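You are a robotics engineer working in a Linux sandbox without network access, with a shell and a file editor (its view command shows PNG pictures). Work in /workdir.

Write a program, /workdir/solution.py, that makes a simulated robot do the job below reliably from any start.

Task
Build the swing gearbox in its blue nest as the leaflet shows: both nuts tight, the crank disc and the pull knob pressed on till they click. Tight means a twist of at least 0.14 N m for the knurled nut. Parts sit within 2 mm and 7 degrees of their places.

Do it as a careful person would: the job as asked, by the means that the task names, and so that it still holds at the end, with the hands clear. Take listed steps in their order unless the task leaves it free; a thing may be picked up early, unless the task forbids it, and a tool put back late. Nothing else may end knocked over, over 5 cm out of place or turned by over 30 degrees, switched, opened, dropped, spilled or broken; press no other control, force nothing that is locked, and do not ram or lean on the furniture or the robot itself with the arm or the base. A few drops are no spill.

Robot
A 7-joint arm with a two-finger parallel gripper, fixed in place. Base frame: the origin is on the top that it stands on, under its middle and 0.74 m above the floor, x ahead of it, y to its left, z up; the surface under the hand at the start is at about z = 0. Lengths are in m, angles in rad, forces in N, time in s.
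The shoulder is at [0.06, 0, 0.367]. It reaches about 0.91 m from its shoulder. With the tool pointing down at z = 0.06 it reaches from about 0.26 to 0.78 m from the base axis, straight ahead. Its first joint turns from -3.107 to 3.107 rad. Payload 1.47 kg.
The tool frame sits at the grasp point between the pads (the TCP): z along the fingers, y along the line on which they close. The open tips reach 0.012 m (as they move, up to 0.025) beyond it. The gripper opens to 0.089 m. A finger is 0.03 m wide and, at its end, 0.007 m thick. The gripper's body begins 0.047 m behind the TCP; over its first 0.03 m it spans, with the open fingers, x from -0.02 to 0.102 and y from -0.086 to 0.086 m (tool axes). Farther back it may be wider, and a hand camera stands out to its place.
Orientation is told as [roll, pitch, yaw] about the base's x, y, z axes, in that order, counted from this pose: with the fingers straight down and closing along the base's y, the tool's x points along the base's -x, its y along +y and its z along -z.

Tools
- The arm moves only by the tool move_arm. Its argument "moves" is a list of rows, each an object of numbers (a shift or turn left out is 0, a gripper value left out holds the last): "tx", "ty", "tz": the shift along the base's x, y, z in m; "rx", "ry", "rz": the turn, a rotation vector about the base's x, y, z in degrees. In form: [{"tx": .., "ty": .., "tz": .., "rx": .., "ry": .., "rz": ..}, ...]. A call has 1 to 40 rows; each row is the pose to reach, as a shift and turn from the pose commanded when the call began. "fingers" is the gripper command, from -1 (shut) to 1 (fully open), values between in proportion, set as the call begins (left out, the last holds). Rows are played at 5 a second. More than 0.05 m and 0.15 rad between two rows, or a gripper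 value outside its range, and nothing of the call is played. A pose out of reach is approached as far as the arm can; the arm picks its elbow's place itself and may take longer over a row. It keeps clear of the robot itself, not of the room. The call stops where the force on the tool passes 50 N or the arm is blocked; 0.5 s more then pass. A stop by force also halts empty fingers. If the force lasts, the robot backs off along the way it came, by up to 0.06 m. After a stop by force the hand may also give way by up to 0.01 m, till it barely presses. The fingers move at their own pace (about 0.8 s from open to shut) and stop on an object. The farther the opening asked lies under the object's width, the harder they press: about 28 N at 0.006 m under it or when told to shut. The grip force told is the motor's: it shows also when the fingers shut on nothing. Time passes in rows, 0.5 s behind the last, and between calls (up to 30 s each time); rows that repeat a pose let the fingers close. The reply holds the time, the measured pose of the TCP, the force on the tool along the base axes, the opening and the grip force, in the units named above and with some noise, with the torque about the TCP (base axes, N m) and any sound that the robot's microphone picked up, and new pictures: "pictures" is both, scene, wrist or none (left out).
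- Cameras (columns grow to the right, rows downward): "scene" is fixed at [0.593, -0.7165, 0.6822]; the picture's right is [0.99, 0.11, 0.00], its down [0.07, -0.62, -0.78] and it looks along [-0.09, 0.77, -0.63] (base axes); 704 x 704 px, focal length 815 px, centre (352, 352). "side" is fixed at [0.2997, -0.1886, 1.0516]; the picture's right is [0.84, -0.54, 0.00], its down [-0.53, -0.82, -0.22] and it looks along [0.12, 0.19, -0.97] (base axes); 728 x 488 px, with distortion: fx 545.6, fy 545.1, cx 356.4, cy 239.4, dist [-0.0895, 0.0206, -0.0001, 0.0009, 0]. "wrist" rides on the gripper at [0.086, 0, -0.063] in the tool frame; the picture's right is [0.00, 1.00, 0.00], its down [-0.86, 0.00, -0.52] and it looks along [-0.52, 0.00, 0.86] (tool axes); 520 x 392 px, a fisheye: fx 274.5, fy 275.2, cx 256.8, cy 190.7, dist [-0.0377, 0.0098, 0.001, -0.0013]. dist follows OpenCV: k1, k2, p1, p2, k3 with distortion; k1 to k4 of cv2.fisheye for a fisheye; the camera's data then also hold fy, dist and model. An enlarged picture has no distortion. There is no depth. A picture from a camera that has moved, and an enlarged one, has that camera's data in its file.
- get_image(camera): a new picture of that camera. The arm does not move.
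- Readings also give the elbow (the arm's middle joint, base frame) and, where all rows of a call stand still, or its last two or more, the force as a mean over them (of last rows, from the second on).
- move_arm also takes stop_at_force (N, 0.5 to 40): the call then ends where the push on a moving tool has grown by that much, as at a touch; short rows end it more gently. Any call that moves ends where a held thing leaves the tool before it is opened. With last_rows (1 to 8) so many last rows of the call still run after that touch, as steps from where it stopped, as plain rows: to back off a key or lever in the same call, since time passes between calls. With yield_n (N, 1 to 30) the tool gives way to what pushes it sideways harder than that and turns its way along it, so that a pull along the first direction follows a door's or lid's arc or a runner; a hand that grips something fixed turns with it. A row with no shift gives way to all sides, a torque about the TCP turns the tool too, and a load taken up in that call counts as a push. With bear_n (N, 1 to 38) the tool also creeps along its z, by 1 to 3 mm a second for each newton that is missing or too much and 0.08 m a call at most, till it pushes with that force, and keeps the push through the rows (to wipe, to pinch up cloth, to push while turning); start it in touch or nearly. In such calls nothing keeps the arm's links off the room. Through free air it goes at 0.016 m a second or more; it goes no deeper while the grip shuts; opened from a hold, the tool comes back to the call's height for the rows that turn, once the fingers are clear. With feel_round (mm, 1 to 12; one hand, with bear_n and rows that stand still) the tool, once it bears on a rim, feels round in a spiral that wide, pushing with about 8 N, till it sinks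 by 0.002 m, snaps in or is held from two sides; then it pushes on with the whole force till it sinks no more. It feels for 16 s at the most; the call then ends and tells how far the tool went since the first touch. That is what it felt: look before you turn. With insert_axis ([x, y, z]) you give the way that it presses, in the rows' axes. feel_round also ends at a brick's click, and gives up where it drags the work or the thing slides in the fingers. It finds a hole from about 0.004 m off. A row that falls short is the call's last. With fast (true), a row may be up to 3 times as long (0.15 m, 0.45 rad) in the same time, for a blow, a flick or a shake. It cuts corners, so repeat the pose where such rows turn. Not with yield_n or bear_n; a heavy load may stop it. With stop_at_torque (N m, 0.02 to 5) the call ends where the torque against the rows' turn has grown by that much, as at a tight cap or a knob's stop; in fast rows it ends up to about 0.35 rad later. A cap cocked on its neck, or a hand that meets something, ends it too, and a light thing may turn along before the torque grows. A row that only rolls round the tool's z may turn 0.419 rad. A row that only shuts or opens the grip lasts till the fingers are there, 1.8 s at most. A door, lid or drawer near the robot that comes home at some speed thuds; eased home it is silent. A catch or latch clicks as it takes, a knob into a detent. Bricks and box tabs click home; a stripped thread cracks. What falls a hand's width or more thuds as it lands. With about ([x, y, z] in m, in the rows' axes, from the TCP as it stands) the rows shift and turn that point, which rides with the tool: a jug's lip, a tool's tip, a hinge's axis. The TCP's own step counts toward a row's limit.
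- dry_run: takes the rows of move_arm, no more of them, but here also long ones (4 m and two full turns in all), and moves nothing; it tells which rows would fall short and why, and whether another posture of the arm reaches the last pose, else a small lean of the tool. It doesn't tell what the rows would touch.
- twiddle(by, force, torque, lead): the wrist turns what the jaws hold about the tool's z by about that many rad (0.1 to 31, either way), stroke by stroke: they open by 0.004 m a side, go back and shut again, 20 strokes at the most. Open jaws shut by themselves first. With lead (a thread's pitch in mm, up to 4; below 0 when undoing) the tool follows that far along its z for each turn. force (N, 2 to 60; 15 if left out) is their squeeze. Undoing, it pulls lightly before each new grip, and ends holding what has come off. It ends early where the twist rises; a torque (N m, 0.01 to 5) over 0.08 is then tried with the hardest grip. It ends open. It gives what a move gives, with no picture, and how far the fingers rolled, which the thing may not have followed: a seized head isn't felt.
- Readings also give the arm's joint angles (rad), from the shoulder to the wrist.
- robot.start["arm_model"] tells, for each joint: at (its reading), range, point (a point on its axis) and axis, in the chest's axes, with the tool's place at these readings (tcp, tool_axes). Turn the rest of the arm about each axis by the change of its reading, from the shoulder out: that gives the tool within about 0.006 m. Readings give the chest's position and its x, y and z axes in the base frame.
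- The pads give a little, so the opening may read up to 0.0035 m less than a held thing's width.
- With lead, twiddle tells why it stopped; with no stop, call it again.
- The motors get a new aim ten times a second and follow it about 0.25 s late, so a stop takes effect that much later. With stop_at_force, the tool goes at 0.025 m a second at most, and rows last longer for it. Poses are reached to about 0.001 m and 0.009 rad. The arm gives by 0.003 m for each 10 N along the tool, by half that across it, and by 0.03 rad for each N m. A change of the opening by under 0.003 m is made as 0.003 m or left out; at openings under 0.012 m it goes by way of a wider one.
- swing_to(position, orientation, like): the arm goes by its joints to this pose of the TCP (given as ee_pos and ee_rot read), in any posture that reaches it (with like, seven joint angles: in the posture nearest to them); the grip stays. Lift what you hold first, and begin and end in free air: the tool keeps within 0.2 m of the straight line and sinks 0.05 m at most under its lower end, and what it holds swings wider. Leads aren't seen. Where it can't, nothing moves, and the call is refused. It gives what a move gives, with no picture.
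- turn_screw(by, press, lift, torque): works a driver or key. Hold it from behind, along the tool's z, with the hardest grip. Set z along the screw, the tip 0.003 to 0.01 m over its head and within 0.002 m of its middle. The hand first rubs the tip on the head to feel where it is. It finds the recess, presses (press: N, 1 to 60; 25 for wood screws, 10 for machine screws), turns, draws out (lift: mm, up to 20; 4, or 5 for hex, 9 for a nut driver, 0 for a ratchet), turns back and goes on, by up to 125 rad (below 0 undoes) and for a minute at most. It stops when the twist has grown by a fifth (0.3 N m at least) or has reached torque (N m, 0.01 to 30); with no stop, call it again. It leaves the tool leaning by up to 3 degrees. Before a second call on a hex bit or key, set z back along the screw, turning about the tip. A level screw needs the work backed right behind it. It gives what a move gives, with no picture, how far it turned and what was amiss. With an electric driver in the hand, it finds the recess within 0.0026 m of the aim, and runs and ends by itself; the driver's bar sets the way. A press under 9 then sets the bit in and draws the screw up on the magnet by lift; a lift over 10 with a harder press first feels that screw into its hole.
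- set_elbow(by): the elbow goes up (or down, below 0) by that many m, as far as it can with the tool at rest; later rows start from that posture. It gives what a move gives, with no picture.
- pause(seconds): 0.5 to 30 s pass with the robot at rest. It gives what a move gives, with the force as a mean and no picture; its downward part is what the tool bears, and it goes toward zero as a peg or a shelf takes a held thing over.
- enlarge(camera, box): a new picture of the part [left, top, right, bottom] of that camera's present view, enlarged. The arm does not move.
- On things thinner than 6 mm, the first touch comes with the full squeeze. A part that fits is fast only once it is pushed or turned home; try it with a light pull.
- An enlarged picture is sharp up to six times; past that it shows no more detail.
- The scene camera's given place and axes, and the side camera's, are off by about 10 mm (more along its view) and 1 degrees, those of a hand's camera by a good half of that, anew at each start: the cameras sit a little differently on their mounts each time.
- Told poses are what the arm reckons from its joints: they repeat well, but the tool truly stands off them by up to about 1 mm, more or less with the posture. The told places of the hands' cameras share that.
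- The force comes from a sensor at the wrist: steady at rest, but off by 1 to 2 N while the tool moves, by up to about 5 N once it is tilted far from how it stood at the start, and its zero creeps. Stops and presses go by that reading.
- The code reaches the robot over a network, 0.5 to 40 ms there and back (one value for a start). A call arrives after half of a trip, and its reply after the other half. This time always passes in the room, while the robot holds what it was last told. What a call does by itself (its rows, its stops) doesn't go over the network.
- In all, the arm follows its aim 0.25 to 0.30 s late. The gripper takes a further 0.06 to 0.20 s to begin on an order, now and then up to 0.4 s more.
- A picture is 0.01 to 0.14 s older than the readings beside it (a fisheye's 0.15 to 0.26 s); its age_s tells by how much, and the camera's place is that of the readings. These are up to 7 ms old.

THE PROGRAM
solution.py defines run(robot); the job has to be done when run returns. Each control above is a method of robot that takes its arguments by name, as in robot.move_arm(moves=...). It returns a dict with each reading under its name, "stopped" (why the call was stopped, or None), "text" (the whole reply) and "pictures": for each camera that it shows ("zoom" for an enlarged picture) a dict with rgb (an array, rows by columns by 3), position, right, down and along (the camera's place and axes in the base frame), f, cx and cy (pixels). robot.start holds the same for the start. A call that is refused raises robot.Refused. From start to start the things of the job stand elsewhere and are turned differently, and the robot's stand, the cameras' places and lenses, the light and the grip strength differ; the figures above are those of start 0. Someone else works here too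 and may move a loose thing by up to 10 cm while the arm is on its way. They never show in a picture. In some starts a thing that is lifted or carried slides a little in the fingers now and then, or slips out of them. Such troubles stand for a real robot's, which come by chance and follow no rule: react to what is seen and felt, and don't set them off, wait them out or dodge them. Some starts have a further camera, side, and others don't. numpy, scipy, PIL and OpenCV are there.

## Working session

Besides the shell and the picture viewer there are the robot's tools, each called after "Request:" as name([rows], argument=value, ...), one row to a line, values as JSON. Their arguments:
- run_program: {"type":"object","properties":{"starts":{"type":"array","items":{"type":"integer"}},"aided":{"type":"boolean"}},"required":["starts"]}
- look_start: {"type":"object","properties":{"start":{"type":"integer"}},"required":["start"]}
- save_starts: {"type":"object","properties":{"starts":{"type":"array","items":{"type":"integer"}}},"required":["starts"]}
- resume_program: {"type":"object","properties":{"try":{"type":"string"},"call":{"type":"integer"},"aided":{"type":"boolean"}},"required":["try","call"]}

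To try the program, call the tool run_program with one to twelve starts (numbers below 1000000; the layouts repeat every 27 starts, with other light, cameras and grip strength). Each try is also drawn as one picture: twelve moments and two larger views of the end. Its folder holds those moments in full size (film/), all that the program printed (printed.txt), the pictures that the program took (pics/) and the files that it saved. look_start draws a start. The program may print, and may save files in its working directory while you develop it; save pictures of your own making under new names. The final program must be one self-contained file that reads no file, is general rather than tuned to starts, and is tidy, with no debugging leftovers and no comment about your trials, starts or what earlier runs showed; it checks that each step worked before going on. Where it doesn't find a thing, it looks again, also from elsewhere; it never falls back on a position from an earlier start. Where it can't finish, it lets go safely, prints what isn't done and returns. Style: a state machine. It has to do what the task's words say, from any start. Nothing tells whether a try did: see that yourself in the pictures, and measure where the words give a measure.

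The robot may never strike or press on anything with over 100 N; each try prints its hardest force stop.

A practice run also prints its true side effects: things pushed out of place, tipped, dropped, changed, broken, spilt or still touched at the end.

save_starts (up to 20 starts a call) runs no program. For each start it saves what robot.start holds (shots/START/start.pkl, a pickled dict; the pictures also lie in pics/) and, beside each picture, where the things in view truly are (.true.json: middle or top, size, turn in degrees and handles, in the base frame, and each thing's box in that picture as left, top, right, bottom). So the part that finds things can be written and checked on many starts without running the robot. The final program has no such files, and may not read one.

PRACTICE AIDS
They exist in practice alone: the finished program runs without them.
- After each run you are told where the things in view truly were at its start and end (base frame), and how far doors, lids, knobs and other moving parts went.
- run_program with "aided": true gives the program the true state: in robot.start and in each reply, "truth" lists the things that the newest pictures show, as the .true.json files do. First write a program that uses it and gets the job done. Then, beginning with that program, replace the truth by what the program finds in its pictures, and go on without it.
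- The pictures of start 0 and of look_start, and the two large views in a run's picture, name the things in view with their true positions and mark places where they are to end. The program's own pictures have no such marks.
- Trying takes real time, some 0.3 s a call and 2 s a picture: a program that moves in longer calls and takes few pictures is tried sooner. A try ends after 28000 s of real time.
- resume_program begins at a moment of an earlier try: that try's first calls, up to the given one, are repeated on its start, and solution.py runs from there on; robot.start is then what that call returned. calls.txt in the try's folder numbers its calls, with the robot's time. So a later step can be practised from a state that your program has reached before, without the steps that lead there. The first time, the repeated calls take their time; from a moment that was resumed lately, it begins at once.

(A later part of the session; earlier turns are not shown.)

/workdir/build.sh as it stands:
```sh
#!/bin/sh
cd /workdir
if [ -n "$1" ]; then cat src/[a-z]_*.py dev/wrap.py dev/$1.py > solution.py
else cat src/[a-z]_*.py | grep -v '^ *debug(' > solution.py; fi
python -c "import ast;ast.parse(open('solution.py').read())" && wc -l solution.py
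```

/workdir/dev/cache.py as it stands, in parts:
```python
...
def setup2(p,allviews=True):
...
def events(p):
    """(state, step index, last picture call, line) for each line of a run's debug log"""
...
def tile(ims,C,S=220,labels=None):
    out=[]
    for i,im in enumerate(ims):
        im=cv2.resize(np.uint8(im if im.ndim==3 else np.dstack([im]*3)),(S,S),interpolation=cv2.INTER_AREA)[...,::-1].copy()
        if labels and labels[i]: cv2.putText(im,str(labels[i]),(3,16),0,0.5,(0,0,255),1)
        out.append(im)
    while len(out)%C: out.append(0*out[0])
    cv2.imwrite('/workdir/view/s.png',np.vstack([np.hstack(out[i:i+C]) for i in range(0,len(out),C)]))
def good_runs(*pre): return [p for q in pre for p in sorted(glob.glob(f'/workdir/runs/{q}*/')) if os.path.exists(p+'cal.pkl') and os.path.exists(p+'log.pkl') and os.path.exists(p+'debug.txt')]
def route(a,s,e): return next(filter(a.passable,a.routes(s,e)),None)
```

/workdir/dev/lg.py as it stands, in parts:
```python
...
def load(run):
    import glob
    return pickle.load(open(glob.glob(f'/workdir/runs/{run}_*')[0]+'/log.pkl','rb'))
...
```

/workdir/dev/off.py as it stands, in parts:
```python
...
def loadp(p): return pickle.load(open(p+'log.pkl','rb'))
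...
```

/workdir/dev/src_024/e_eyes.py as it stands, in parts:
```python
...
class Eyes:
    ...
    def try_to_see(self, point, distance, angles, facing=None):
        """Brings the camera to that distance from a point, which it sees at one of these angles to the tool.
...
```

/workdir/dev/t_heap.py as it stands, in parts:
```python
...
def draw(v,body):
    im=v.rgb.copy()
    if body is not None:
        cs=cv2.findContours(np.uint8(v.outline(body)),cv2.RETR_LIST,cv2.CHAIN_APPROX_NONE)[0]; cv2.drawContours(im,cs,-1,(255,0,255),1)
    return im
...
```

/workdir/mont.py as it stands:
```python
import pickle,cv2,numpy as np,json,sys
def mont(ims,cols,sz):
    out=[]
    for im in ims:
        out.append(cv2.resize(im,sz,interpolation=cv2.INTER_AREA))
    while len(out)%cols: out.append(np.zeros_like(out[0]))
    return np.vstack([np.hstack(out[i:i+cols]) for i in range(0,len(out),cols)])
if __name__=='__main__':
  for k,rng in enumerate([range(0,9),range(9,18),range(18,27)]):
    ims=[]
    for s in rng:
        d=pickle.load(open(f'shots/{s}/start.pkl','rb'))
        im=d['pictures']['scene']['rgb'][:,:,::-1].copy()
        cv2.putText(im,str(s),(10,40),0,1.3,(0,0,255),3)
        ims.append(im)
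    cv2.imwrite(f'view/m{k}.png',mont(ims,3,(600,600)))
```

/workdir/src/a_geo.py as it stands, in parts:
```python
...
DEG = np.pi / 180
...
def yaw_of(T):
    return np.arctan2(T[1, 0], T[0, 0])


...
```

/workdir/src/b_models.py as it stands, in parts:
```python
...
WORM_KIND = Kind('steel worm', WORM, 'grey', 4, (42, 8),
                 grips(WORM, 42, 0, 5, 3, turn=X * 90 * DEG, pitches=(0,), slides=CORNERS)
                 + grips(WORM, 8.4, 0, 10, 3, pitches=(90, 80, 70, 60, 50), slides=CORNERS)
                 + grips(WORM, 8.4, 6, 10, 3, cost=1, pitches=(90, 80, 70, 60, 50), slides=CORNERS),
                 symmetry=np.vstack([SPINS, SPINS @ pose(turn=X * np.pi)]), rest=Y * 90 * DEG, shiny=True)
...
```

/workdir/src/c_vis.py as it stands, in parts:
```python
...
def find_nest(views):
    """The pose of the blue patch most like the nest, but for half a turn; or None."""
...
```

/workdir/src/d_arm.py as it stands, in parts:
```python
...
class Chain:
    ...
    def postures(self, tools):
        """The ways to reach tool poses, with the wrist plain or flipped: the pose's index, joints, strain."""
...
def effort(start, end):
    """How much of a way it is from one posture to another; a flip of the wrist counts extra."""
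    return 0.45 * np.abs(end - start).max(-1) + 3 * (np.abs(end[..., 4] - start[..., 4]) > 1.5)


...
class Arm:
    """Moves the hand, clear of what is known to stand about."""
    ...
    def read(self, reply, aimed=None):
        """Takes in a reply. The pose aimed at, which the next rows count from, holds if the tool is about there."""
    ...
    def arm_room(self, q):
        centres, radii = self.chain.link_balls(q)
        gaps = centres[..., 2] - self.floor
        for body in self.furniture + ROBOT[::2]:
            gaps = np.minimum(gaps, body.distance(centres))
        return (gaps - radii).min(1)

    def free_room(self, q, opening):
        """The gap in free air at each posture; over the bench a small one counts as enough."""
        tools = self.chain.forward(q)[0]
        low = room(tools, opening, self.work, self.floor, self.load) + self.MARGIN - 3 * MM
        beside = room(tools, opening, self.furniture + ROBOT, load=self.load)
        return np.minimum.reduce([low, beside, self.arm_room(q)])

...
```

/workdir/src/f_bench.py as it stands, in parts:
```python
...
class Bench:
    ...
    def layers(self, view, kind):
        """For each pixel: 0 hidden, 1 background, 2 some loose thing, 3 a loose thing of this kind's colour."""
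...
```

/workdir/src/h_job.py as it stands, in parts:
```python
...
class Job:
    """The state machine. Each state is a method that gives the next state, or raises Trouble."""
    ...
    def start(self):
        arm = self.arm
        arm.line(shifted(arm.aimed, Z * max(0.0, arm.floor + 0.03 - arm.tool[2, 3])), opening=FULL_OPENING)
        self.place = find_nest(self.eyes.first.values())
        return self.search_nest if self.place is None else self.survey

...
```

```bash
cd /workdir && head -40 runs/027_start362/debug.txt | cut -c1-230; cat dev/wrap.py | head -50
```

```text
STATE start
  #1 move_2 {'fingers': 1.0} t1.1 w1 c1 p[0.4624, 0.0029, 0.3155] r[ 0.  0. -0.] F[0.2, 0.0, 0.3] o0.0888 g0.1   
STATE survey
  #2 swing  t2.4 w3 c1 p[0.5239, 0.0041, 0.3658] r[ 0.  0. -0.] F[0.0, 0.1, 0.1] o0.0888 g0.1    dq 0.01
  #3 swing  t4.6 w5 c1 p[0.4626, -0.077, 0.3864] r[ 0.08  0.1  -1.68] F[0.0, 0.1, 0.0] o0.0888 g0.0    dq 0.02
  #4 swing  t6.9 w7 c1 p[0.3978, -0.1383, 0.3682] r[-0.1   0.11  2.86] F[0.1, 0.1, -0.1] o0.0888 g0.0    dq 0.03
  #5 swing  t9.2 w9 c1 p[0.331, -0.1882, 0.3919] r[-0.11 -0.05  1.1 ] F[0.0, 0.1, 0.1] o0.0888 g0.0    dq 0.01
  #6 swing  t11.4 w11 c1 p[0.2709, -0.2217, 0.3706] r[ 0.   0.  -0.7] F[0.2, -0.2, 0.1] o0.0888 g0.1    dq 0.01
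  REFUSED swing_to it found no way there; nothing moved
  #8 swing  t13.6 w13 c2 p[0.3291, -0.2656, 0.5234] r[-0.07  0.06 -0.74] F[0.0, 0.0, -0.2] o0.0888 g0.1    dq 0.01
  #9 swing  t15.1 w14 c2 p[0.3115, -0.2658, 0.6708] r[ 0.   0.  -0.7] F[0.0, 0.1, -0.1] o0.0888 g0.1    dq 0.01
  #10 swing  t16.5 w15 c2 p[0.3051, -0.2431, 0.6679] r[-0.06 -0.   -0.66] F[0.0, -0.1, 0.1] o0.0888 g0.1    dq 0.01
  #11 swing  t17.9 w16 c2 p[0.2862, -0.2329, 0.6611] r[-0.08 -0.02 -0.61] F[0.0, 0.0, 0.2] o0.0888 g0.1    dq 0.05
  #12 swing  t19.1 w18 c2 p[0.2594, -0.2067, 0.6519] r[-0.13 -0.05 -0.51] F[-0.2, 0.0, 0.1] o0.0888 g0.0    dq 0.01
  #13 swing  t20.1 w19 c2 p[0.2371, -0.1872, 0.6416] r[-0.17 -0.08 -0.4 ] F[0.0, 0.1, 0.2] o0.0888 g0.0    dq 0.02
  #14 swing  t21.1 w20 c2 p[0.2208, -0.1726, 0.6324] r[-0.18 -0.1  -0.28] F[-0.1, 0.2, 0.1] o0.0888 g0.0    dq 0.01
  #15 swing  t22.0 w21 c2 p[0.2145, -0.1605, 0.6233] r[-0.19 -0.14 -0.14] F[0.1, 0.2, 0.0] o0.0888 g0.1    dq 0.06
  #16 swing  t22.9 w21 c2 p[0.222, -0.146, 0.6133] r[-0.19 -0.18  0.02] F[0.0, 0.1, 0.0] o0.0888 g0.0    dq 0.01
  #17 swing  t24.9 w23 c2 p[0.1776, -0.1053, 0.3128] r[-0.19 -0.18  0.01] F[0.1, 0.1, 0.0] o0.0888 g0.2    dq 0.07
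  #19 get_image
  #20 enlarge
TROUBLE there is no way to a good view
STATE recover
STATE search_nest
TROUBLE there is no way to a good view
STATE recover
STATE search_nest
TROUBLE there is no way to a good view
STATE recover
STATE search_nest
TROUBLE there is no way to a good view
STATE recover
STATE search_nest
TROUBLE there is no way to a good view
STATE recover
STATE search_nest
TROUBLE there is no way to a good view
STATE recover
STATE search_nest
TROUBLE there is no way to a good view


import pickle, time, traceback
np.set_printoptions(precision=3, suppress=True, linewidth=250)
LOG = open('debug.txt', 'w')
def debug(*a):
    print(*a, file=LOG, flush=True)
class Spy:
    def __init__(s, robot):
        s.r = robot; s.start = robot.start; s.Refused = robot.Refused; s.log = [('start', {}, dict(robot.start))]; s.t0 = time.time(); s.truth = robot.start.get('truth', [])
    def __getattr__(s, name):
        f = getattr(s.r, name)
        def call(**kw):
            try: r = f(**kw)
            except s.Refused as e:
                debug('  REFUSED', name, e); s.log.append((name, kw, {'refused': str(e)})); raise
            s.log.append((name, kw, dict(r)))
            if 'truth' in r and r.get('pictures'): s.truth = r['truth']
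            if 'ee_pos' in r:
                k = {a: (round(b, 3) if isinstance(b, float) else b) for a, b in kw.items() if a not in ('moves', 'position', 'orientation', 'like')}
                x = {a: r[a] for a in ('heard', 'mean force', 'fingers rolled', 'strokes') if a in r and name != 'pause'}
                q = ' dq %.2f' % np.abs(np.array(kw['like']) - r['joint angles']).max() if 'like' in kw else ''
                if name != 'pause' or 'heard' in r: debug(f"  #{len(s.log)-1} {name[:5]}{len(kw.get('moves', [])) or ''} {k or ''} t{r['clock']} w{time.time()-s.t0:.0f} c{time.process_time():.0f} p{r['ee_pos']} r{np.round(r['ee_rot'], 2)} F{r['wrist_force']} o{r['opening']} g{r['gripper_force']} {x or ''}", (r['stopped'] or '')[:110], q)
            else: debug(f"  #{len(s.log)-1} {name}")
            return r
        return call
    def save(s): pickle.dump(s.log, open('log.pkl', 'wb'))
```

View /workdir/runs/027_start362/film.png

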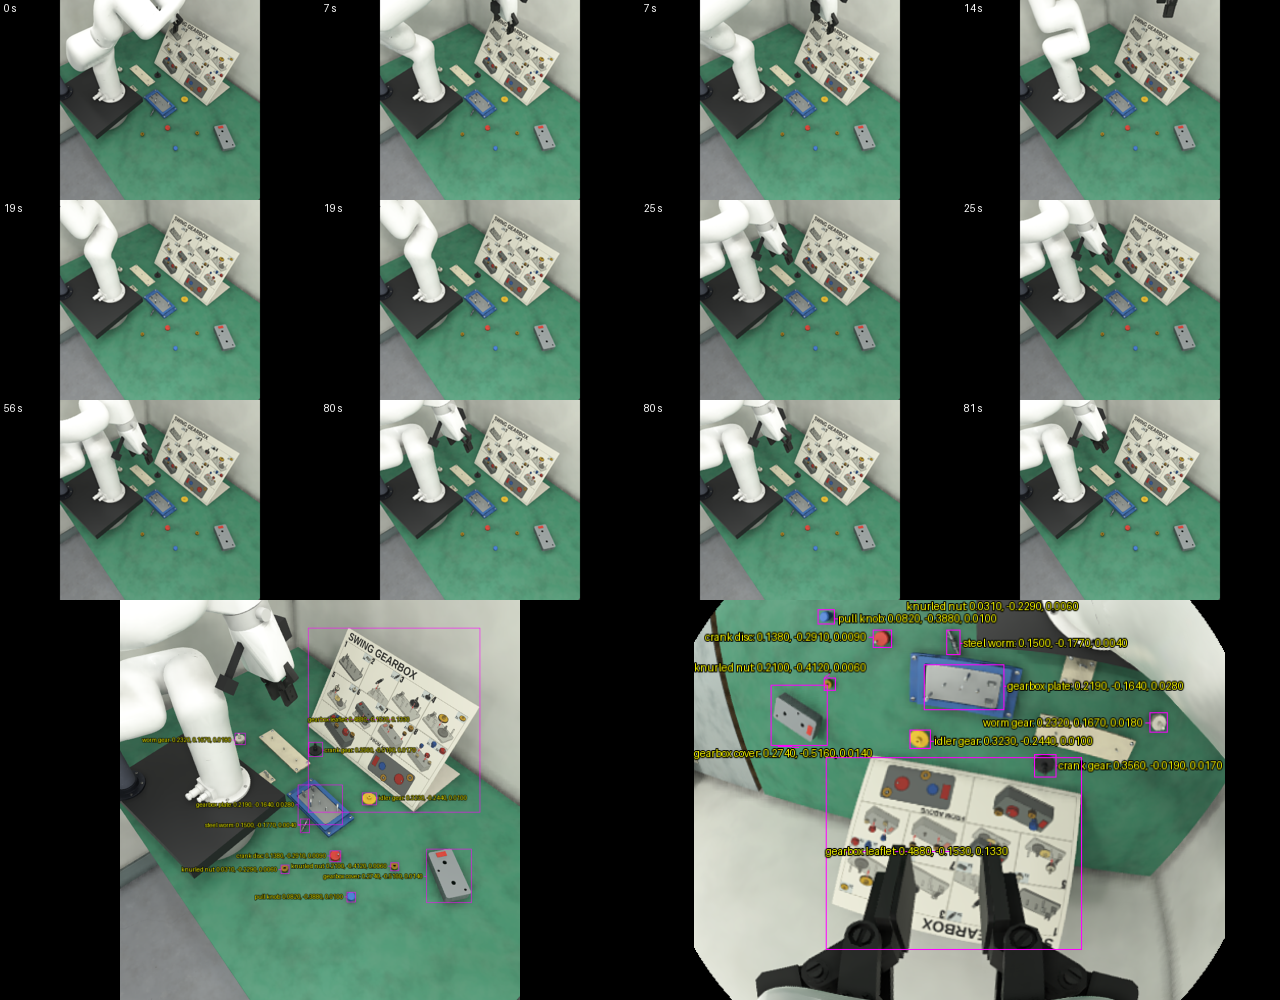

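```bash
cd /workdir && cat dev/off.py | head -60; cat > dev/t_362.py <<'E'
from dev.cache import *
p=R('027_start362')
import os; print(os.listdir(p))
E
./py -m dev.t_362; grep -n "swing\|joint" runs/027_start362/calls.txt | cut -c1-330 | head -24
```

```text
import pickle,time,glob,sys,json
sys.path.insert(0,'/workdir')
for f in sorted(glob.glob('/workdir/src/[a-z]_*.py')): exec(compile(open(f).read(),f,'exec'))
from mont import mont
np.set_printoptions(precision=2,suppress=True,linewidth=170)
def load(run): return pickle.load(open(glob.glob(f'/workdir/runs/{run}*')[0]+'/log.pkl','rb'))
def draw(view,bodies,blockers=(),k=2,txt=None,im=None,col=(255,0,255)):
    if im is None: im=cv2.resize(view.rgb[:,:,::-1],None,fx=k,fy=k,interpolation=cv2.INTER_CUBIC)
    for b in bodies:
        T=inverse(view.eye)@b.pose
        e=Edges(view,b,list(bodies)+list(blockers),[T,T])
        for p in e.pixels: cv2.circle(im,tuple(np.int32((p+0.5)*k*16-8)),int(k*10),col,-1,cv2.LINE_AA,4)
    if txt: cv2.putText(im,txt,(5,14*k),0,0.45*k,(0,0,255),2)
    return im
def tool_of(r): return pose(r[0])@frame(*r[1].T,(0,0,0))
class Refused(Exception): pass
class Replay:
    """gives logged replies in order"""
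    Refused=Refused
    def __init__(s,L,i=0): s.L=L; s.i=i; s.start=L[0][2]
    def __getattr__(s,name):
        def call(**kw):
            s.i+=1
            if s.i>=len(s.L): raise StopIteration
            n,k,r=s.L[s.i]
            assert n==name,(s.i,n,name)
            if 'refused' in r: raise Refused(r['refused'])
            return r
        return call
def runs(pre): return sorted(glob.glob(f'/workdir/runs/{pre}*/'),key=lambda p:(p.split('_start')[0],int(p.split('_start')[1][:-1])))
def loadp(p): return pickle.load(open(p+'log.pkl','rb'))
def pics(L): return [(i,n,next(iter(r['pictures'].values()))) for i,(n,k,r) in enumerate(L) if n in('get_image','enlarge') and 'pictures' in r]
def views(L,eyes):
    V=[]
    for i,(n,k,r) in enumerate(L):
        if 'ee_pos' in r: eyes.arm.read(r)
        if n in('get_image','enlarge') and 'pictures' in r:
            cam=k['camera']; c=next(iter(r['pictures'].values()))
            v=eyes.on_hand(View(c,eyes.lens.mat)) if cam=='wrist' else View(c,eyes.first[cam].mat)
            v.i=i; v.tag=k.get('tag'); v.truth=r.get('truth'); V.append(v)
    return V
def calibrated(p):
    """job after an offline survey, and all its views"""
    L=loadp(p); j=Job(Replay(L)); eyes=j.eyes
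    V=views(L,eyes); wide=[V[0],V[2]]; close=[V[1],V[3],V[4]]
    eyes.trim_by_fingers([eyes.lens,*wide,V[4]]); eyes.retrim(eyes.trim,close); N=[]
    for v in close:
        g=find_nest([v]) if v is not V[4] else N[-1]
        if N and g[:3,0]@N[0][:3,0]<0: g=g@flat(0,0,0,np.pi)
        N.append(fit_body(Body(NEST,g),[v],(4*MM,4*MM,3*MM),(0.6*DEG,0.6*DEG,2*DEG))[0].pose)
    nest=eyes.trim_by_nest(close,N); eyes.retrim(eyes.trim,[v for v in V if hasattr(v,'tool')]+[eyes.lens])
    j.plate=max([fit_body(Body(PLATE,nest@flat(0,0,0,a)),close,(0.7*MM,0.7*MM,0.2*MM),(0,0,0.6*DEG),[Body(NEST,nest)]) for a in(0,np.pi)],key=lambda r:r[1])[0]
    if j.plate.pose[:3,0]@nest[:3,0]<0: nest=nest@flat(0,0,0,np.pi)
    j.nest=Body(NEST,nest); j.fence_off(wide,nest); j.overview=wide
    return j,V
def debug(*a): pass
['film', 'calls.txt', 'solution.py', 'debug.txt', 'printed.txt', 'pics', 'film.png']
2:2 2.4 s swing_to
3:3 4.6 s swing_to
4:4 6.9 s swing_to
5:5 9.2 s swing_to
6:6 11.4 s swing_to
7:7 13.6 s swing_to
8:8 15.1 s swing_to
9:9 16.5 s swing_to
10:10 17.9 s swing_to
11:11 19.1 s swing_to
12:12 20.1 s swing_to
13:13 21.1 s swing_to
14:14 22.0 s swing_to
15:15 22.9 s swing_to
16:16 24.9 s swing_to
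```

```bash
cd /workdir && cat > solution.py <<'E'
import pickle
def run(robot):
    pickle.dump(dict(robot.start), open('st.pkl','wb')); print(robot.start['joint angles'], robot.start['elbow'], list(robot.start))
    raise SystemExit('probe')
E
```

```text
(no output)
```

Request:
resume_program(try="027_start362", call=16, aided=true)

```text
start 362: the program crashed; ended at 25 s after 0 calls; force stops 0; side effects: none; picture: runs/028_start362/film.png
truly, at the start (base frame, m): crank gear middle [0.356, -0.019, 0.017], turned 80.0 degrees; idler gear middle [0.323, -0.244, 0.01], turned 59.0 degrees; worm gear middle [0.232, 0.167, 0.018], turned 168.0 degrees; steel worm middle [0.15, -0.177, 0.004], turned 110.0 degrees; gearbox cover middle [0.274, -0.516, 0.014], turned -125.0 degrees; knurled nut middle [0.21, -0.412, 0.006], turned 138.0 degrees; knurled nut middle [0.031, -0.229, 0.006], turned 3.0 degrees; crank disc middle [0.138, -0.291, 0.009], turned -65.0 degrees; pull knob middle [0.082, -0.388, 0.01], turned -46.0 degrees; gearbox leaflet middle [0.488, -0.153, 0.133], turned -96.0 degrees; gearbox plate middle [0.219, -0.164, 0.028], turned -97.0 degrees
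truly, at the end (base frame, m): crank gear middle [0.356, -0.019, 0.017], turned 80.0 degrees; idler gear middle [0.323, -0.244, 0.01], turned 59.0 degrees; worm gear middle [0.232, 0.167, 0.018], turned 168.0 degrees; steel worm middle [0.15, -0.177, 0.004], turned 110.0 degrees; gearbox cover middle [0.274, -0.516, 0.014], turned -125.0 degrees; knurled nut middle [0.21, -0.412, 0.006], turned 138.0 degrees; knurled nut middle [0.031, -0.229, 0.006], turned 3.0 degrees; crank disc middle [0.138, -0.291, 0.009], turned -65.0 degrees; pull knob middle [0.082, -0.388, 0.01], turned -46.0 degrees; gearbox plate middle [0.219, -0.164, 0.028], turned -97.0 degrees; gearbox leaflet middle [0.488, -0.153, 0.133], turned -96.0 degrees
[-0.354, -1.71, -0.169, 3.037, -0.284, 1.58, 2.756] [-0.2221, 0.0951, 0.3781] ['stopped', 'text', 'clock', 'ee_pos', 'ee_rot', 'wrist_force', 'ft_torque', 'opening', 'gripper_force', 'joint angles', 'elbow', 'chest position', 'chest axes', 'truth', 'pictures', 'arm_model']
probe
```

Request:
save_starts(starts=[362])

```text
shots/362: start.pkl, pics/000_scene.true.json, pics/000_wrist.true.json, pics/000_side.true.json
```

```bash
cd /workdir && ./build.sh >/dev/null; cat dev/t_sv.py | head -40; cat > dev/t_362.py <<'E'
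from dev.cache import *
import dev.off as O
S=pickle.load(open('shots/362/start.pkl','rb')); S2=pickle.load(open(R('028_start362')+'st.pkl','rb'))
class Fake:
    Refused=Refused
    def __init__(s,start): s.start=start; s.n=0
    def swing_to(s,position,orientation,like):
        s.n+=1; print('   swing',np.round(position,3),np.round(like,2))
        return dict(s.start,**{'ee_pos':position,'ee_rot':orientation,'joint angles':like,'stopped':None})
j=Job(Fake(S)); a=j.arm; print(a.q,a.chain.low,a.chain.high)
nest=find_nest(j.eyes.first.values()); print(nest[:3,3],yaw_of(nest)/DEG)
def reach_best(self, tools, costs):
    tools = np.asarray(tools)
    index, q, strain = self.chain.postures(tools)
    base=np.asarray(costs)[index]
    costs = base + strain + effort(self.q, q)
    fr=self.free_room(q, self.opening); costs[fr < 0.8 * self.MARGIN] = np.inf
    print(' n',len(q),np.isfinite(costs).sum(),'room here',self.free_room(self.q[None],self.opening)*1000,self.arm_room(self.q[None])*1000)
    for i in np.argsort(costs)[:10]:
        r=route(self,self.q,q[i])
        print('  ',round(costs[i],2),round(base[i],2),round(strain[i],2),tools[index[i]][:3,3],q[i],round(fr[i]*1000),None if r is None else len(r))
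Arm.reach_best=reach_best
for side in sorted((nest[:3, 1], -nest[:3, 1]), key=lambda side: side @ a.tool[:3, 0]):
    print('side',side); j.eyes.try_to_see(nest[:3,3],0.39,(10,20),side)
    a.read(S2)
E
./py -m dev.t_362
```

```text
from dev.off import *
for p in runs('011'):
    L=loadp(p)[:20]; t=time.time()
    j=Job(Replay(L)); eyes=j.eyes
    V=views(L,eyes); wide=[V[0],V[2]]; close=[V[1],V[3],V[4]]
    eyes.trim_by_fingers([eyes.lens,*wide,V[4]]); eyes.retrim(eyes.trim,close); t0=eyes.trim
    N=[];S=[]
    for v in close:
        g=find_nest([v]) if v is not V[4] else N[-1]
        if N and g[:3,0]@N[0][:3,0]<0: g=g@flat(0,0,0,np.pi)
        b,s=fit_body(Body(NEST,g),[v],(4*MM,4*MM,3*MM),(0.6*DEG,0.6*DEG,2*DEG)); N.append(b.pose); S.append(s)
    nest=eyes.trim_by_nest(close,N)
    res=[]
    for v in close:
        b,s=fit_body(Body(NEST,nest),[v],(1*MM,1*MM,1*MM),(0.3*DEG,0.3*DEG,0.5*DEG)); res.append(np.r_[(b.pose[:3,3]-nest[:3,3])/MM,turn_between(nest,b.pose)/DEG,s])
    P=[fit_body(Body(PLATE,nest@flat(0,0,0,a)),close,(0.7*MM,0.7*MM,0.2*MM),(0,0,0.6*DEG),[Body(NEST,nest)])[1] for a in(0,np.pi)]
    d=inverse(t0)@eyes.trim
    print(p[-8:-1],np.array(S),'d',d[:3,3]/MM,turn_between(pose(),d)/DEG,'nest',nest[:3,3]/MM,round(yaw_of(nest)/DEG,1),np.array(P)); print(np.array(res))
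[ 1.46 -0.68 -1.32  2.34 -0.74  1.13 -2.56] [-3.05 -2.02 -3.05  0.33 -3.05 -1.66 -3.05] [3.05 2.06 3.05 3.16 3.05 3.11 3.05]
[ 0.22 -0.17  0.  ] 84.37884521484375
side [ 1.  -0.1 -0. ]
 n 268 38 room here [-23.9] [71.2]
   3.94 1.4 0.13 [ 0.23 -0.18  0.32] [-1.16 -0.86  0.28  2.72  0.22  1.27  2.81] 13 5
   4.37 0.5 1.45 [ 0.18 -0.11  0.31] [-0.29 -1.72 -0.2   3.03 -0.33  1.6   2.81] 16 2
   4.49 1.83 0.25 [ 0.23 -0.19  0.3 ] [-1.33 -0.53  0.44  2.52  0.18  1.38  2.81] 15 2
   4.8 3.84 0.04 [ 0.25 -0.18  0.3 ] [-0.58 -0.48 -0.18  2.52 -0.06  1.36 -2.81] 13 2
   4.94 3.84 0.31 [ 0.28 -0.24  0.3 ] [-0.29 -0.27 -0.5   2.32 -0.12  1.33 -2.81] 13 2
   5.12 0.5 0.38 [ 0.18 -0.11  0.31] [-1.28 -0.89  0.22  2.74 -2.85 -1.05 -1.24] 16 5
   5.21 0.04 0.71 [ 0.17 -0.17  0.3 ] [-1.79 -0.48  0.56  2.5  -2.86 -1.08 -1.42] 18 5
   5.33 0.25 0.65 [ 0.17 -0.15  0.3 ] [-1.71 -0.52  0.52  2.54 -2.86 -1.09 -1.03] 18 5
   5.36 0.04 0.71 [ 0.17 -0.17  0.3 ] [-0.19 -0.48 -0.56  2.5   2.86 -1.08 -0.56] 18 5
   5.48 0.5 0.36 [ 0.18 -0.11  0.31] [-0.2  -0.87 -0.16  2.74  2.85 -1.05 -0.2 ] 16 5
side [-1.   0.1  0. ]
 n 268 38 room here [15.78] [24.91]
   2.13 0.5 0.0 [ 0.25 -0.23  0.31] [-0.85 -0.35  0.    2.4  -0.01  1.35 -0.85] 16 None
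   2.13 0.67 0.0 [ 0.26 -0.22  0.31] [-0.84 -0.37  0.    2.41 -0.01  1.36 -0.49] 20 None
   3.06 1.28 0.0 [ 0.25 -0.23  0.31] [-0.86 -0.33  0.    2.39 -0.01  1.35 -1.21] 13 None
   3.12 1.83 0.0 [ 0.26 -0.21  0.31] [-0.82 -0.37  0.    2.42 -0.    1.36 -0.12] 25 None
   4.97 3.84 0.0 [ 0.26 -0.21  0.31] [-0.8  -0.37 -0.    2.41  0.    1.36  0.25] 23 None
   5.22 0.25 0.75 [ 0.2  -0.16  0.32] [-1.7  -0.47  0.59  2.43 -2.86 -1.13  2.21] 35 None
   6.39 1.83 0.4 [ 0.2  -0.14  0.3 ] [-1.29 -0.72  0.25  2.67 -2.85 -0.94  2.62] 15 None
   7.39 6.42 0.0 [ 0.27 -0.21  0.31] [-0.78 -0.36 -0.    2.41  0.01  1.36  0.61] 19 None
   7.71 1.83 0.39 [ 0.2  -0.14  0.3 ] [-0.29 -0.71 -0.22  2.67  2.85 -0.94 -2.78] 15 5
   8.37 3.84 0.39 [ 0.18 -0.15  0.3 ] [-1.43 -0.73  0.25  2.68 -2.81 -0.95  2.8 ] 13 None
```

```bash
cd /workdir && cat > dev/t_q2.py <<'E'
from dev.cache import *
for p in good_runs('019','02'):
    L=loadp(p); q=np.array([r['joint angles'] for n,k,r in L if 'joint angles' in r]); ref=sum('refused' in r for n,k,r in L)
    z=np.array([r['ee_pos'][2] for n,k,r in L if 'joint angles' in r])
    if q[:,1].min()<-0.9 or ref or q[:,3].max()>2.85: print(p[-13:],int(p.split('start')[-1][:-1])%27,'q2min',q[:,1].min(),'at z',z[q[:,1].argmin()],'q4max',q[:,3].max(),'refused',ref,'zmax',z.max())
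E
./py -m dev.t_q2; grep -n "TROUBLE\|identify\|grip \|TRUTH" runs/027_start372/debug.txt | cut -c1-200 | head -70
```

```text
019_start100/ 19 q2min -0.257 at z 0.2474 q4max 2.997 refused 0 zmax 0.3493
019_start101/ 20 q2min -0.243 at z 0.1372 q4max 2.937 refused 0 zmax 0.3208
s/019_start4/ 4 q2min -0.162 at z 0.1301 q4max 2.915 refused 0 zmax 0.4338
/019_start87/ 6 q2min -0.97 at z 0.3213 q4max 2.969 refused 0 zmax 0.3407
/019_start89/ 8 q2min -0.588 at z 0.2566 q4max 2.95 refused 1 zmax 0.324
/019_start92/ 11 q2min -0.724 at z 0.2579 q4max 2.974 refused 3 zmax 0.3156
/019_start98/ 17 q2min -0.438 at z 0.3147 q4max 2.988 refused 0 zmax 0.3147
s/022_start1/ 1 q2min -0.712 at z 0.3306 q4max 2.951 refused 0 zmax 0.3679
/022_start11/ 11 q2min -0.628 at z 0.2615 q4max 2.976 refused 8 zmax 0.323
/022_start12/ 12 q2min -0.45 at z 0.3202 q4max 3.077 refused 0 zmax 0.3202
/022_start14/ 14 q2min -0.571 at z 0.2466 q4max 2.875 refused 0 zmax 0.3356
s/022_start2/ 2 q2min -0.581 at z 0.2356 q4max 2.883 refused 0 zmax 0.3153
/022_start22/ 22 q2min -0.475 at z 0.2607 q4max 2.976 refused 0 zmax 0.3148
/022_start23/ 23 q2min -1.189 at z 0.1408 q4max 2.957 refused 0 zmax 0.4316
/022_start35/ 8 q2min -0.438 at z 0.3132 q4max 2.873 refused 0 zmax 0.3338
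s/022_start5/ 5 q2min -0.941 at z 0.3033 q4max 3.002 refused 1 zmax 0.3645
s/022_start8/ 8 q2min -0.6 at z 0.3041 q4max 2.983 refused 0 zmax 0.3253
023_start113/ 5 q2min -0.96 at z 0.3034 q4max 2.833 refused 0 zmax 0.3677
023_start115/ 7 q2min -1.789 at z 0.1923 q4max 3.042 refused 0 zmax 0.3315
023_start116/ 8 q2min -0.627 at z 0.305 q4max 2.871 refused 0 zmax 0.339
023_start117/ 9 q2min -0.883 at z 0.3091 q4max 3.056 refused 0 zmax 0.3924
023_start119/ 11 q2min -0.703 at z 0.2594 q4max 2.876 refused 2 zmax 0.3243
023_start120/ 12 q2min -0.463 at z 0.3202 q4max 2.981 refused 0 zmax 0.3425
023_start126/ 18 q2min -1.063 at z 0.3025 q4max 3.007 refused 0 zmax 0.3285
023_start131/ 23 q2min -0.552 at z 0.2966 q4max 2.929 refused 0 zmax 0.4345
023_start132/ 24 q2min -0.822 at z 0.303 q4max 2.978 refused 0 zmax 0.3458
023_start134/ 26 q2min -0.187 at z 0.1364 q4max 3.03 refused 0 zmax 0.3154
025_start297/ 0 q2min -0.438 at z 0.3155 q4max 2.878 refused 0 zmax 0.3155
025_start298/ 1 q2min -0.942 at z 0.2818 q4max 2.868 refused 1 zmax 0.4116
025_start299/ 2 q2min -0.206 at z 0.3152 q4max 2.915 refused 0 zmax 0.3152
025_start301/ 4 q2min -0.194 at z 0.315 q4max 2.955 refused 0 zmax 0.315
025_start302/ 5 q2min -1.086 at z 0.3039 q4max 2.957 refused 0 zmax 0.3178
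025_start306/ 9 q2min -0.269 at z 0.3154 q4max 2.944 refused 0 zmax 0.3154
025_start309/ 12 q2min -0.618 at z 0.3022 q4max 2.978 refused 0 zmax 0.3504
025_start311/ 14 q2min -0.426 at z 0.3023 q4max 2.904 refused 0 zmax 0.3231
025_start314/ 17 q2min -0.175 at z 0.14 q4max 2.988 refused 0 zmax 0.3396
025_start315/ 18 q2min -0.986 at z 0.3023 q4max 2.978 refused 0 zmax 0.3456
025_start319/ 22 q2min -0.932 at z 0.304 q4max 2.978 refused 5 zmax 0.413
026_start324/ 0 q2min -0.387 at z 0.3157 q4max 3.047 refused 0 zmax 0.3157
026_start325/ 1 q2min -0.333 at z 0.3027 q4max 2.869 refused 0 zmax 0.3292
026_start329/ 5 q2min -0.941 at z 0.3026 q4max 2.981 refused 4 zmax 0.359
026_start330/ 6 q2min -0.922 at z 0.3204 q4max 2.976 refused 2 zmax 0.3466
026_start333/ 9 q2min -0.621 at z 0.2613 q4max 2.944 refused 0 zmax 0.3202
026_start336/ 12 q2min -0.901 at z 0.328 q4max 2.985 refused 0 zmax 0.3858
026_start338/ 14 q2min -0.674 at z 0.245 q4max 2.855 refused 0 zmax 0.3251
026_start342/ 18 q2min -0.789 at z 0.3203 q4max 3.007 refused 0 zmax 0.3206
026_start345/ 21 q2min -0.648 at z 0.3087 q4max 3.025 refused 0 zmax 0.3418
026_start350/ 26 q2min -0.668 at z 0.3152 q4max 2.95 refused 0 zmax 0.3824
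027_start358/ 7 q2min -0.822 at z 0.2354 q4max 2.978 refused 0 zmax 0.3204
027_start360/ 9 q2min -0.211 at z 0.2476 q4max 2.939 refused 0 zmax 0.363
027_start366/ 15 q2min -1.091 at z 0.3025 q4max 3.021 refused 22 zmax 0.3202
027_start367/ 16 q2min -0.726 at z 0.3522 q4max 2.864 refused 0 zmax 0.3957
027_start369/ 18 q2min -1.098 at z 0.2505 q4max 3.004 refused 0 zmax 0.4239
027_start372/ 21 q2min -0.805 at z 0.2467 q4max 3.009 refused 0 zmax 0.3204
027_start374/ 23 q2min -0.796 at z 0.3197 q4max 2.953 refused 0 zmax 0.3812
027_start376/ 25 q2min -0.565 at z 0.3198 q4max 2.958 refused 0 zmax 0.3208
18:identify steel worm [[0.54, 0.79], [0.55, 0.79]] 2 0.54 0.79 [0.295 0.175 0.011] 0
22:grip 0.042 0 1.37 2.67 [ 0.641  0.175 -0.002  2.857 -0.002  0.11  -0.469]
24:identify steel worm [[0.54, 0.67], [0.54, 0.67]] 2 0.54 0.67 [0.296 0.175 0.01 ] 0
32:TROUBLE stopped on the way: the held thing left the tool; the commanded pose is now the measured one
48:identify steel worm [[0.42, 0.52], [0.41, 0.52], [0.25, 0.19]] 7 0.42 0.52 [0.355 0.128 0.011] 0
49:identify steel worm [[0.15, 0.2], [0.22, 0.03], [0.23, 0.2]] 7 0.29 0.23 [0.367 0.117 0.033] 18
57:identify steel worm [[0.31, 0.24], [0.0, 0.11], [0.36, 0.11]] 7 0.85 0.4 [ 0.276  0.005 -0.002] 87
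61:grip 0.008400000000000001 50 2.07 15.52 [-0.912  0.505  0.429  2.393  0.171  1.028 -2.806]
63:identify steel worm [[0.31, 0.25], [0.32, 0.26], [0.78, 0.37]] 7 0.31 0.25 [0.276 0.    0.01 ] 0
64:TROUBLE the steel worm is no longer where it was
79:identify steel worm [[0.3, 0.16], [0.0, 0.06], [0.37, 0.2]] 7 0.3 0.16 [0.304 0.026 0.01 ] 0
80:identify steel worm [[0.33, 0.4], [0.31, 0.36], [0.39, 0.38]] 7 0.33 0.4 [0.276 0.002 0.01 ] 0
88:identify steel worm [[0.29, 0.26], [0.0, -0.04], [0.27, -0.13]] 7 0.29 0.26 [0.276 0.001 0.01 ] 0
89:identify steel worm [[0.31, 0.19], [0.0, 0.17], [0.83, 0.42]] 7 0.83 0.42 [0.298 0.025 0.002] 86
92:grip 0.008400000000000001 50 2.07 15.13 [-0.651  0.519  0.303  2.312  0.239  1.071 -2.806]
94:identify steel worm [[0.29, 0.17], [0.0, 0.13], [0.86, 0.39]] 7 0.86 0.39 [0.298 0.025 0.001] 87
99:TROUBLE the fingers did not close on the steel worm
115:identify steel worm [[0.42, 0.51], [0.42, 0.51], [0.31, 0.21]] 7 0.42 0.51 [0.355 0.128 0.01 ] 0
116:identify steel worm [[0.07, 0.03], [0.12, 0.05], [0.13, 0.06]] 9 0.27 0.2 [0.373 0.116 0.023] 4
124:identify steel worm [[0.3, 0.15], [0.55, 0.2], [0.49, 0.36]] 7 0.55 0.2 [0.301 0.025 0.01 ] 9
125:identify steel worm [[0.32, 0.4], [0.34, 0.31], [0.35, 0.31]] 7 0.32 0.4 [0.276 0.002 0.01 ] 0
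133:identify steel worm [[0.3, 0.27], [0.34, 0.18], [0.29, 0.22]] 7 0.79 0.46 [0.276 0.005 0.002] 85
136:grip 0.008400000000000001 50 2.62 19.62 [-0.433  0.439  0.063  2.352  0.293  1.129  0.249]
138:identify steel worm [[0.29, 0.22], [0.3, 0.17], [0.26, 0.28]] 7 0.29 0.22 [0.276 0.001 0.01 ] 0
139:TROUBLE the steel worm is no longer where it was
154:identify steel worm [[0.31, 0.24], [0.0, 0.14], [0.73, 0.43]] 7 0.73 0.43 [0.276 0.004 0.003] 84
157:grip 0.008400000000000001 50 2.37 19.72 [-0.583  0.495  0.252  2.335  0.161  1.096 -2.806]
159:identify steel worm [[0.3, 0.26], [0.0, 0.04], [0.61, 0.33]] 7 0.3 0.26 [0.276 0.001 0.01 ] 0
160:TROUBLE the steel worm is no longer where it was
175:identify steel worm [[0.31, 0.13], [0.37, 0.17], [0.52, 0.46]] 7 0.79 0.46 [0.298 0.024 0.001] 84
178:grip 0.008400000000000001 50 2.62 19.83 [-0.496  0.46   0.193  2.376  0.317  1.04  -2.805]
180:identify steel worm [[0.29, 0.04], [0.0, 0.12], [0.69, 0.44]] 7 0.81 0.46 [0.298 0.024 0.001] 84
185:TROUBLE the fingers did not close on the steel worm
201:identify steel worm [[0.31, 0.26], [0.31, 0.27], [0.29, 0.12]] 7 0.31 0.26 [0.36  0.132 0.01 ] 0
202:identify steel worm [[0.06, 0.05], [0.11, 0.04], [0.16, -0.15]] 9 0.26 0.25 [0.366 0.116 0.031] 14
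210:identify steel worm [[0.32, 0.16], [0.32, 0.1], [0.64, 0.45]] 7 0.82 0.43 [0.297 0.024 0.002] 84
213:grip 0.008400000000000001 50 2.62 24.8 [-0.458  0.444  0.086  2.351  0.396  1.109  0.332]
215:identify steel worm [[0.3, -0.02], [0.41, 0.17], [0.42, 0.31]] 7 0.56 0.45 [0.299 0.025 0.005] 67
216:TROUBLE the steel worm is no longer where it was
231:identify steel worm [[0.3, 0.27], [0.3, 0.24], [0.36, 0.24]] 7 0.3 0.27 [0.276 0.001 0.01 ] 0
232:identify steel worm [[0.3, 0.19], [0.3, 0.19], [0.65, 0.31]] 7 0.89 0.41 [0.298 0.025 0.002] 87
235:grip 0.008400000000000001 50 2.37 24.51 [-0.723  0.491  0.324  2.384  0.309  1.023 -2.806]
237:identify steel worm [[0.3, 0.18], [0.3, 0.18], [0.88, 0.36]] 7 0.88 0.36 [ 0.298  0.025 -0.   ] 87
244:TROUBLE the part would not come up
259:identify steel worm [[0.4, 0.53], [0.4, 0.53], [0.29, 0.23]] 7 0.4 0.53 [0.355 0.128 0.01 ] 0
260:identify steel worm [[0.05, 0.07], [0.13, 0.08], [0.13, 0.11]] 9 0.24 0.26 [0.367 0.115 0.029] 4
268:identify steel worm [[0.31, 0.12], [0.3, 0.07], [0.61, 0.38]] 7 0.61 0.38 [0.301 0.022 0.001] 79
269:identify steel worm [[0.33, 0.4], [0.34, 0.41], [0.41, 0.15]] 7 0.33 0.4 [0.278 0.    0.01 ] 0
277:identify steel worm [[0.31, 0.25], [0.31, 0.25], [0.7, 0.41]] 7 0.8 0.4 [0.275 0.005 0.002] 86
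281:grip 0.008400000000000001 50 3.62 29.44 [-0.698  0.332  0.094  2.562  0.547  1.002  0.286]
283:identify steel worm [[0.28, 0.23], [0.37, 0.1], [0.34, 0.14]] 7 0.28 0.23 [0.275 0.    0.01 ] 0
284:TROUBLE the steel worm is no longer where it was
299:identify steel worm [[0.3, 0.26], [0.0, 0.07], [0.73, 0.46]] 7 0.73 0.46 [0.278 0.003 0.003] 75
303:grip 0.008400000000000001 60 4.11 24.61 [ 0.942  0.159 -0.067  2.889 -1.073  0.846 -0.255]
305:identify steel worm [[0.32, 0.22], [0.33, 0.23], [0.39, 0.15]] 7 0.32 0.22 [0.276 0.001 0.008] 0
306:TROUBLE the steel worm is no longer where it was
322:identify steel worm [[0.39, 0.53], [0.42, 0.53], [0.31, 0.22]] 7 0.39 0.53 [0.355 0.128 0.01 ] 0
323:identify steel worm [[0.04, 0.02], [0.11, 0.02], [0.13, 0.08]] 9 0.29 0.18 [0.372 0.115 0.022] 6
331:identify steel worm [[0.3, 0.27], [0.31, 0.25], [0.38, 0.25]] 7 0.3 0.27 [0.276 0.001 0.009] 0
332:identify steel worm [[0.3, 0.18], [0.28, 0.17], [0.89, 0.41]] 7 0.89 0.41 [0.298 0.025 0.001] 88
334:TROUBLE there is no way to take the steel worm
348:identify steel worm [[0.29, 0.26], [0.32, 0.12], [0.43, 0.52]] 7 0.77 0.46 [0.276 0.005 0.003] 85
351:grip 0.008400000000000001 50 2.37 27.63 [-0.414  0.451  0.06   2.329  0.271  1.133  0.23 ]
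353:identify steel worm [[0.29, 0.05], [0.32, 0.11], [0.39, 0.2]] 7 0.28 0.27 [0.277 0.002 0.012] 13
354:TROUBLE the steel worm is no longer where it was
369:identify steel worm [[0.3, 0.27], [0.23, 0.15], [0.43, 0.04]] 7 0.3 0.27 [0.275 0.    0.01 ] 0
370:identify steel worm [[0.32, 0.19], [0.31, 0.19], [0.61, 0.37]] 7 0.84 0.44 [0.298 0.025 0.001] 86
373:grip 0.008400000000000001 50 3.07 28.33 [-0.652  0.527  0.335  2.31   0.202  1.076 -2.806]
375:identify steel worm [[0.32, 0.18], [0.32, 0.18], [0.8, 0.44]] 7 0.8 0.44 [ 0.298  0.024 -0.   ] 83
380:TROUBLE the fingers did not close on the steel worm
```

```bash
cd /workdir && cat > dev/t_372.py <<'E'
from dev.cache import *
import dev.off as O
p=R('027_start372'); j,V=setup2(p); b=j.bench
calls=[(c,l) for s,d,c,l in events(p) if l.startswith('identify')]
cs=sorted({c for c,l in calls}); print(cs[:10])
ims=[]
for c in (cs[1],cs[2],cs[3],cs[6]):
    v=V(c); ims+=[draw(v,[b.racks],k=1)[...,::-1],b.layers(v,WORM_KIND)*80]
tile(ims,4,320)
E
./py -m dev.t_372
```

```text
[15, 19, 39, 48, 52, 66, 75, 78, 96, 105]
```

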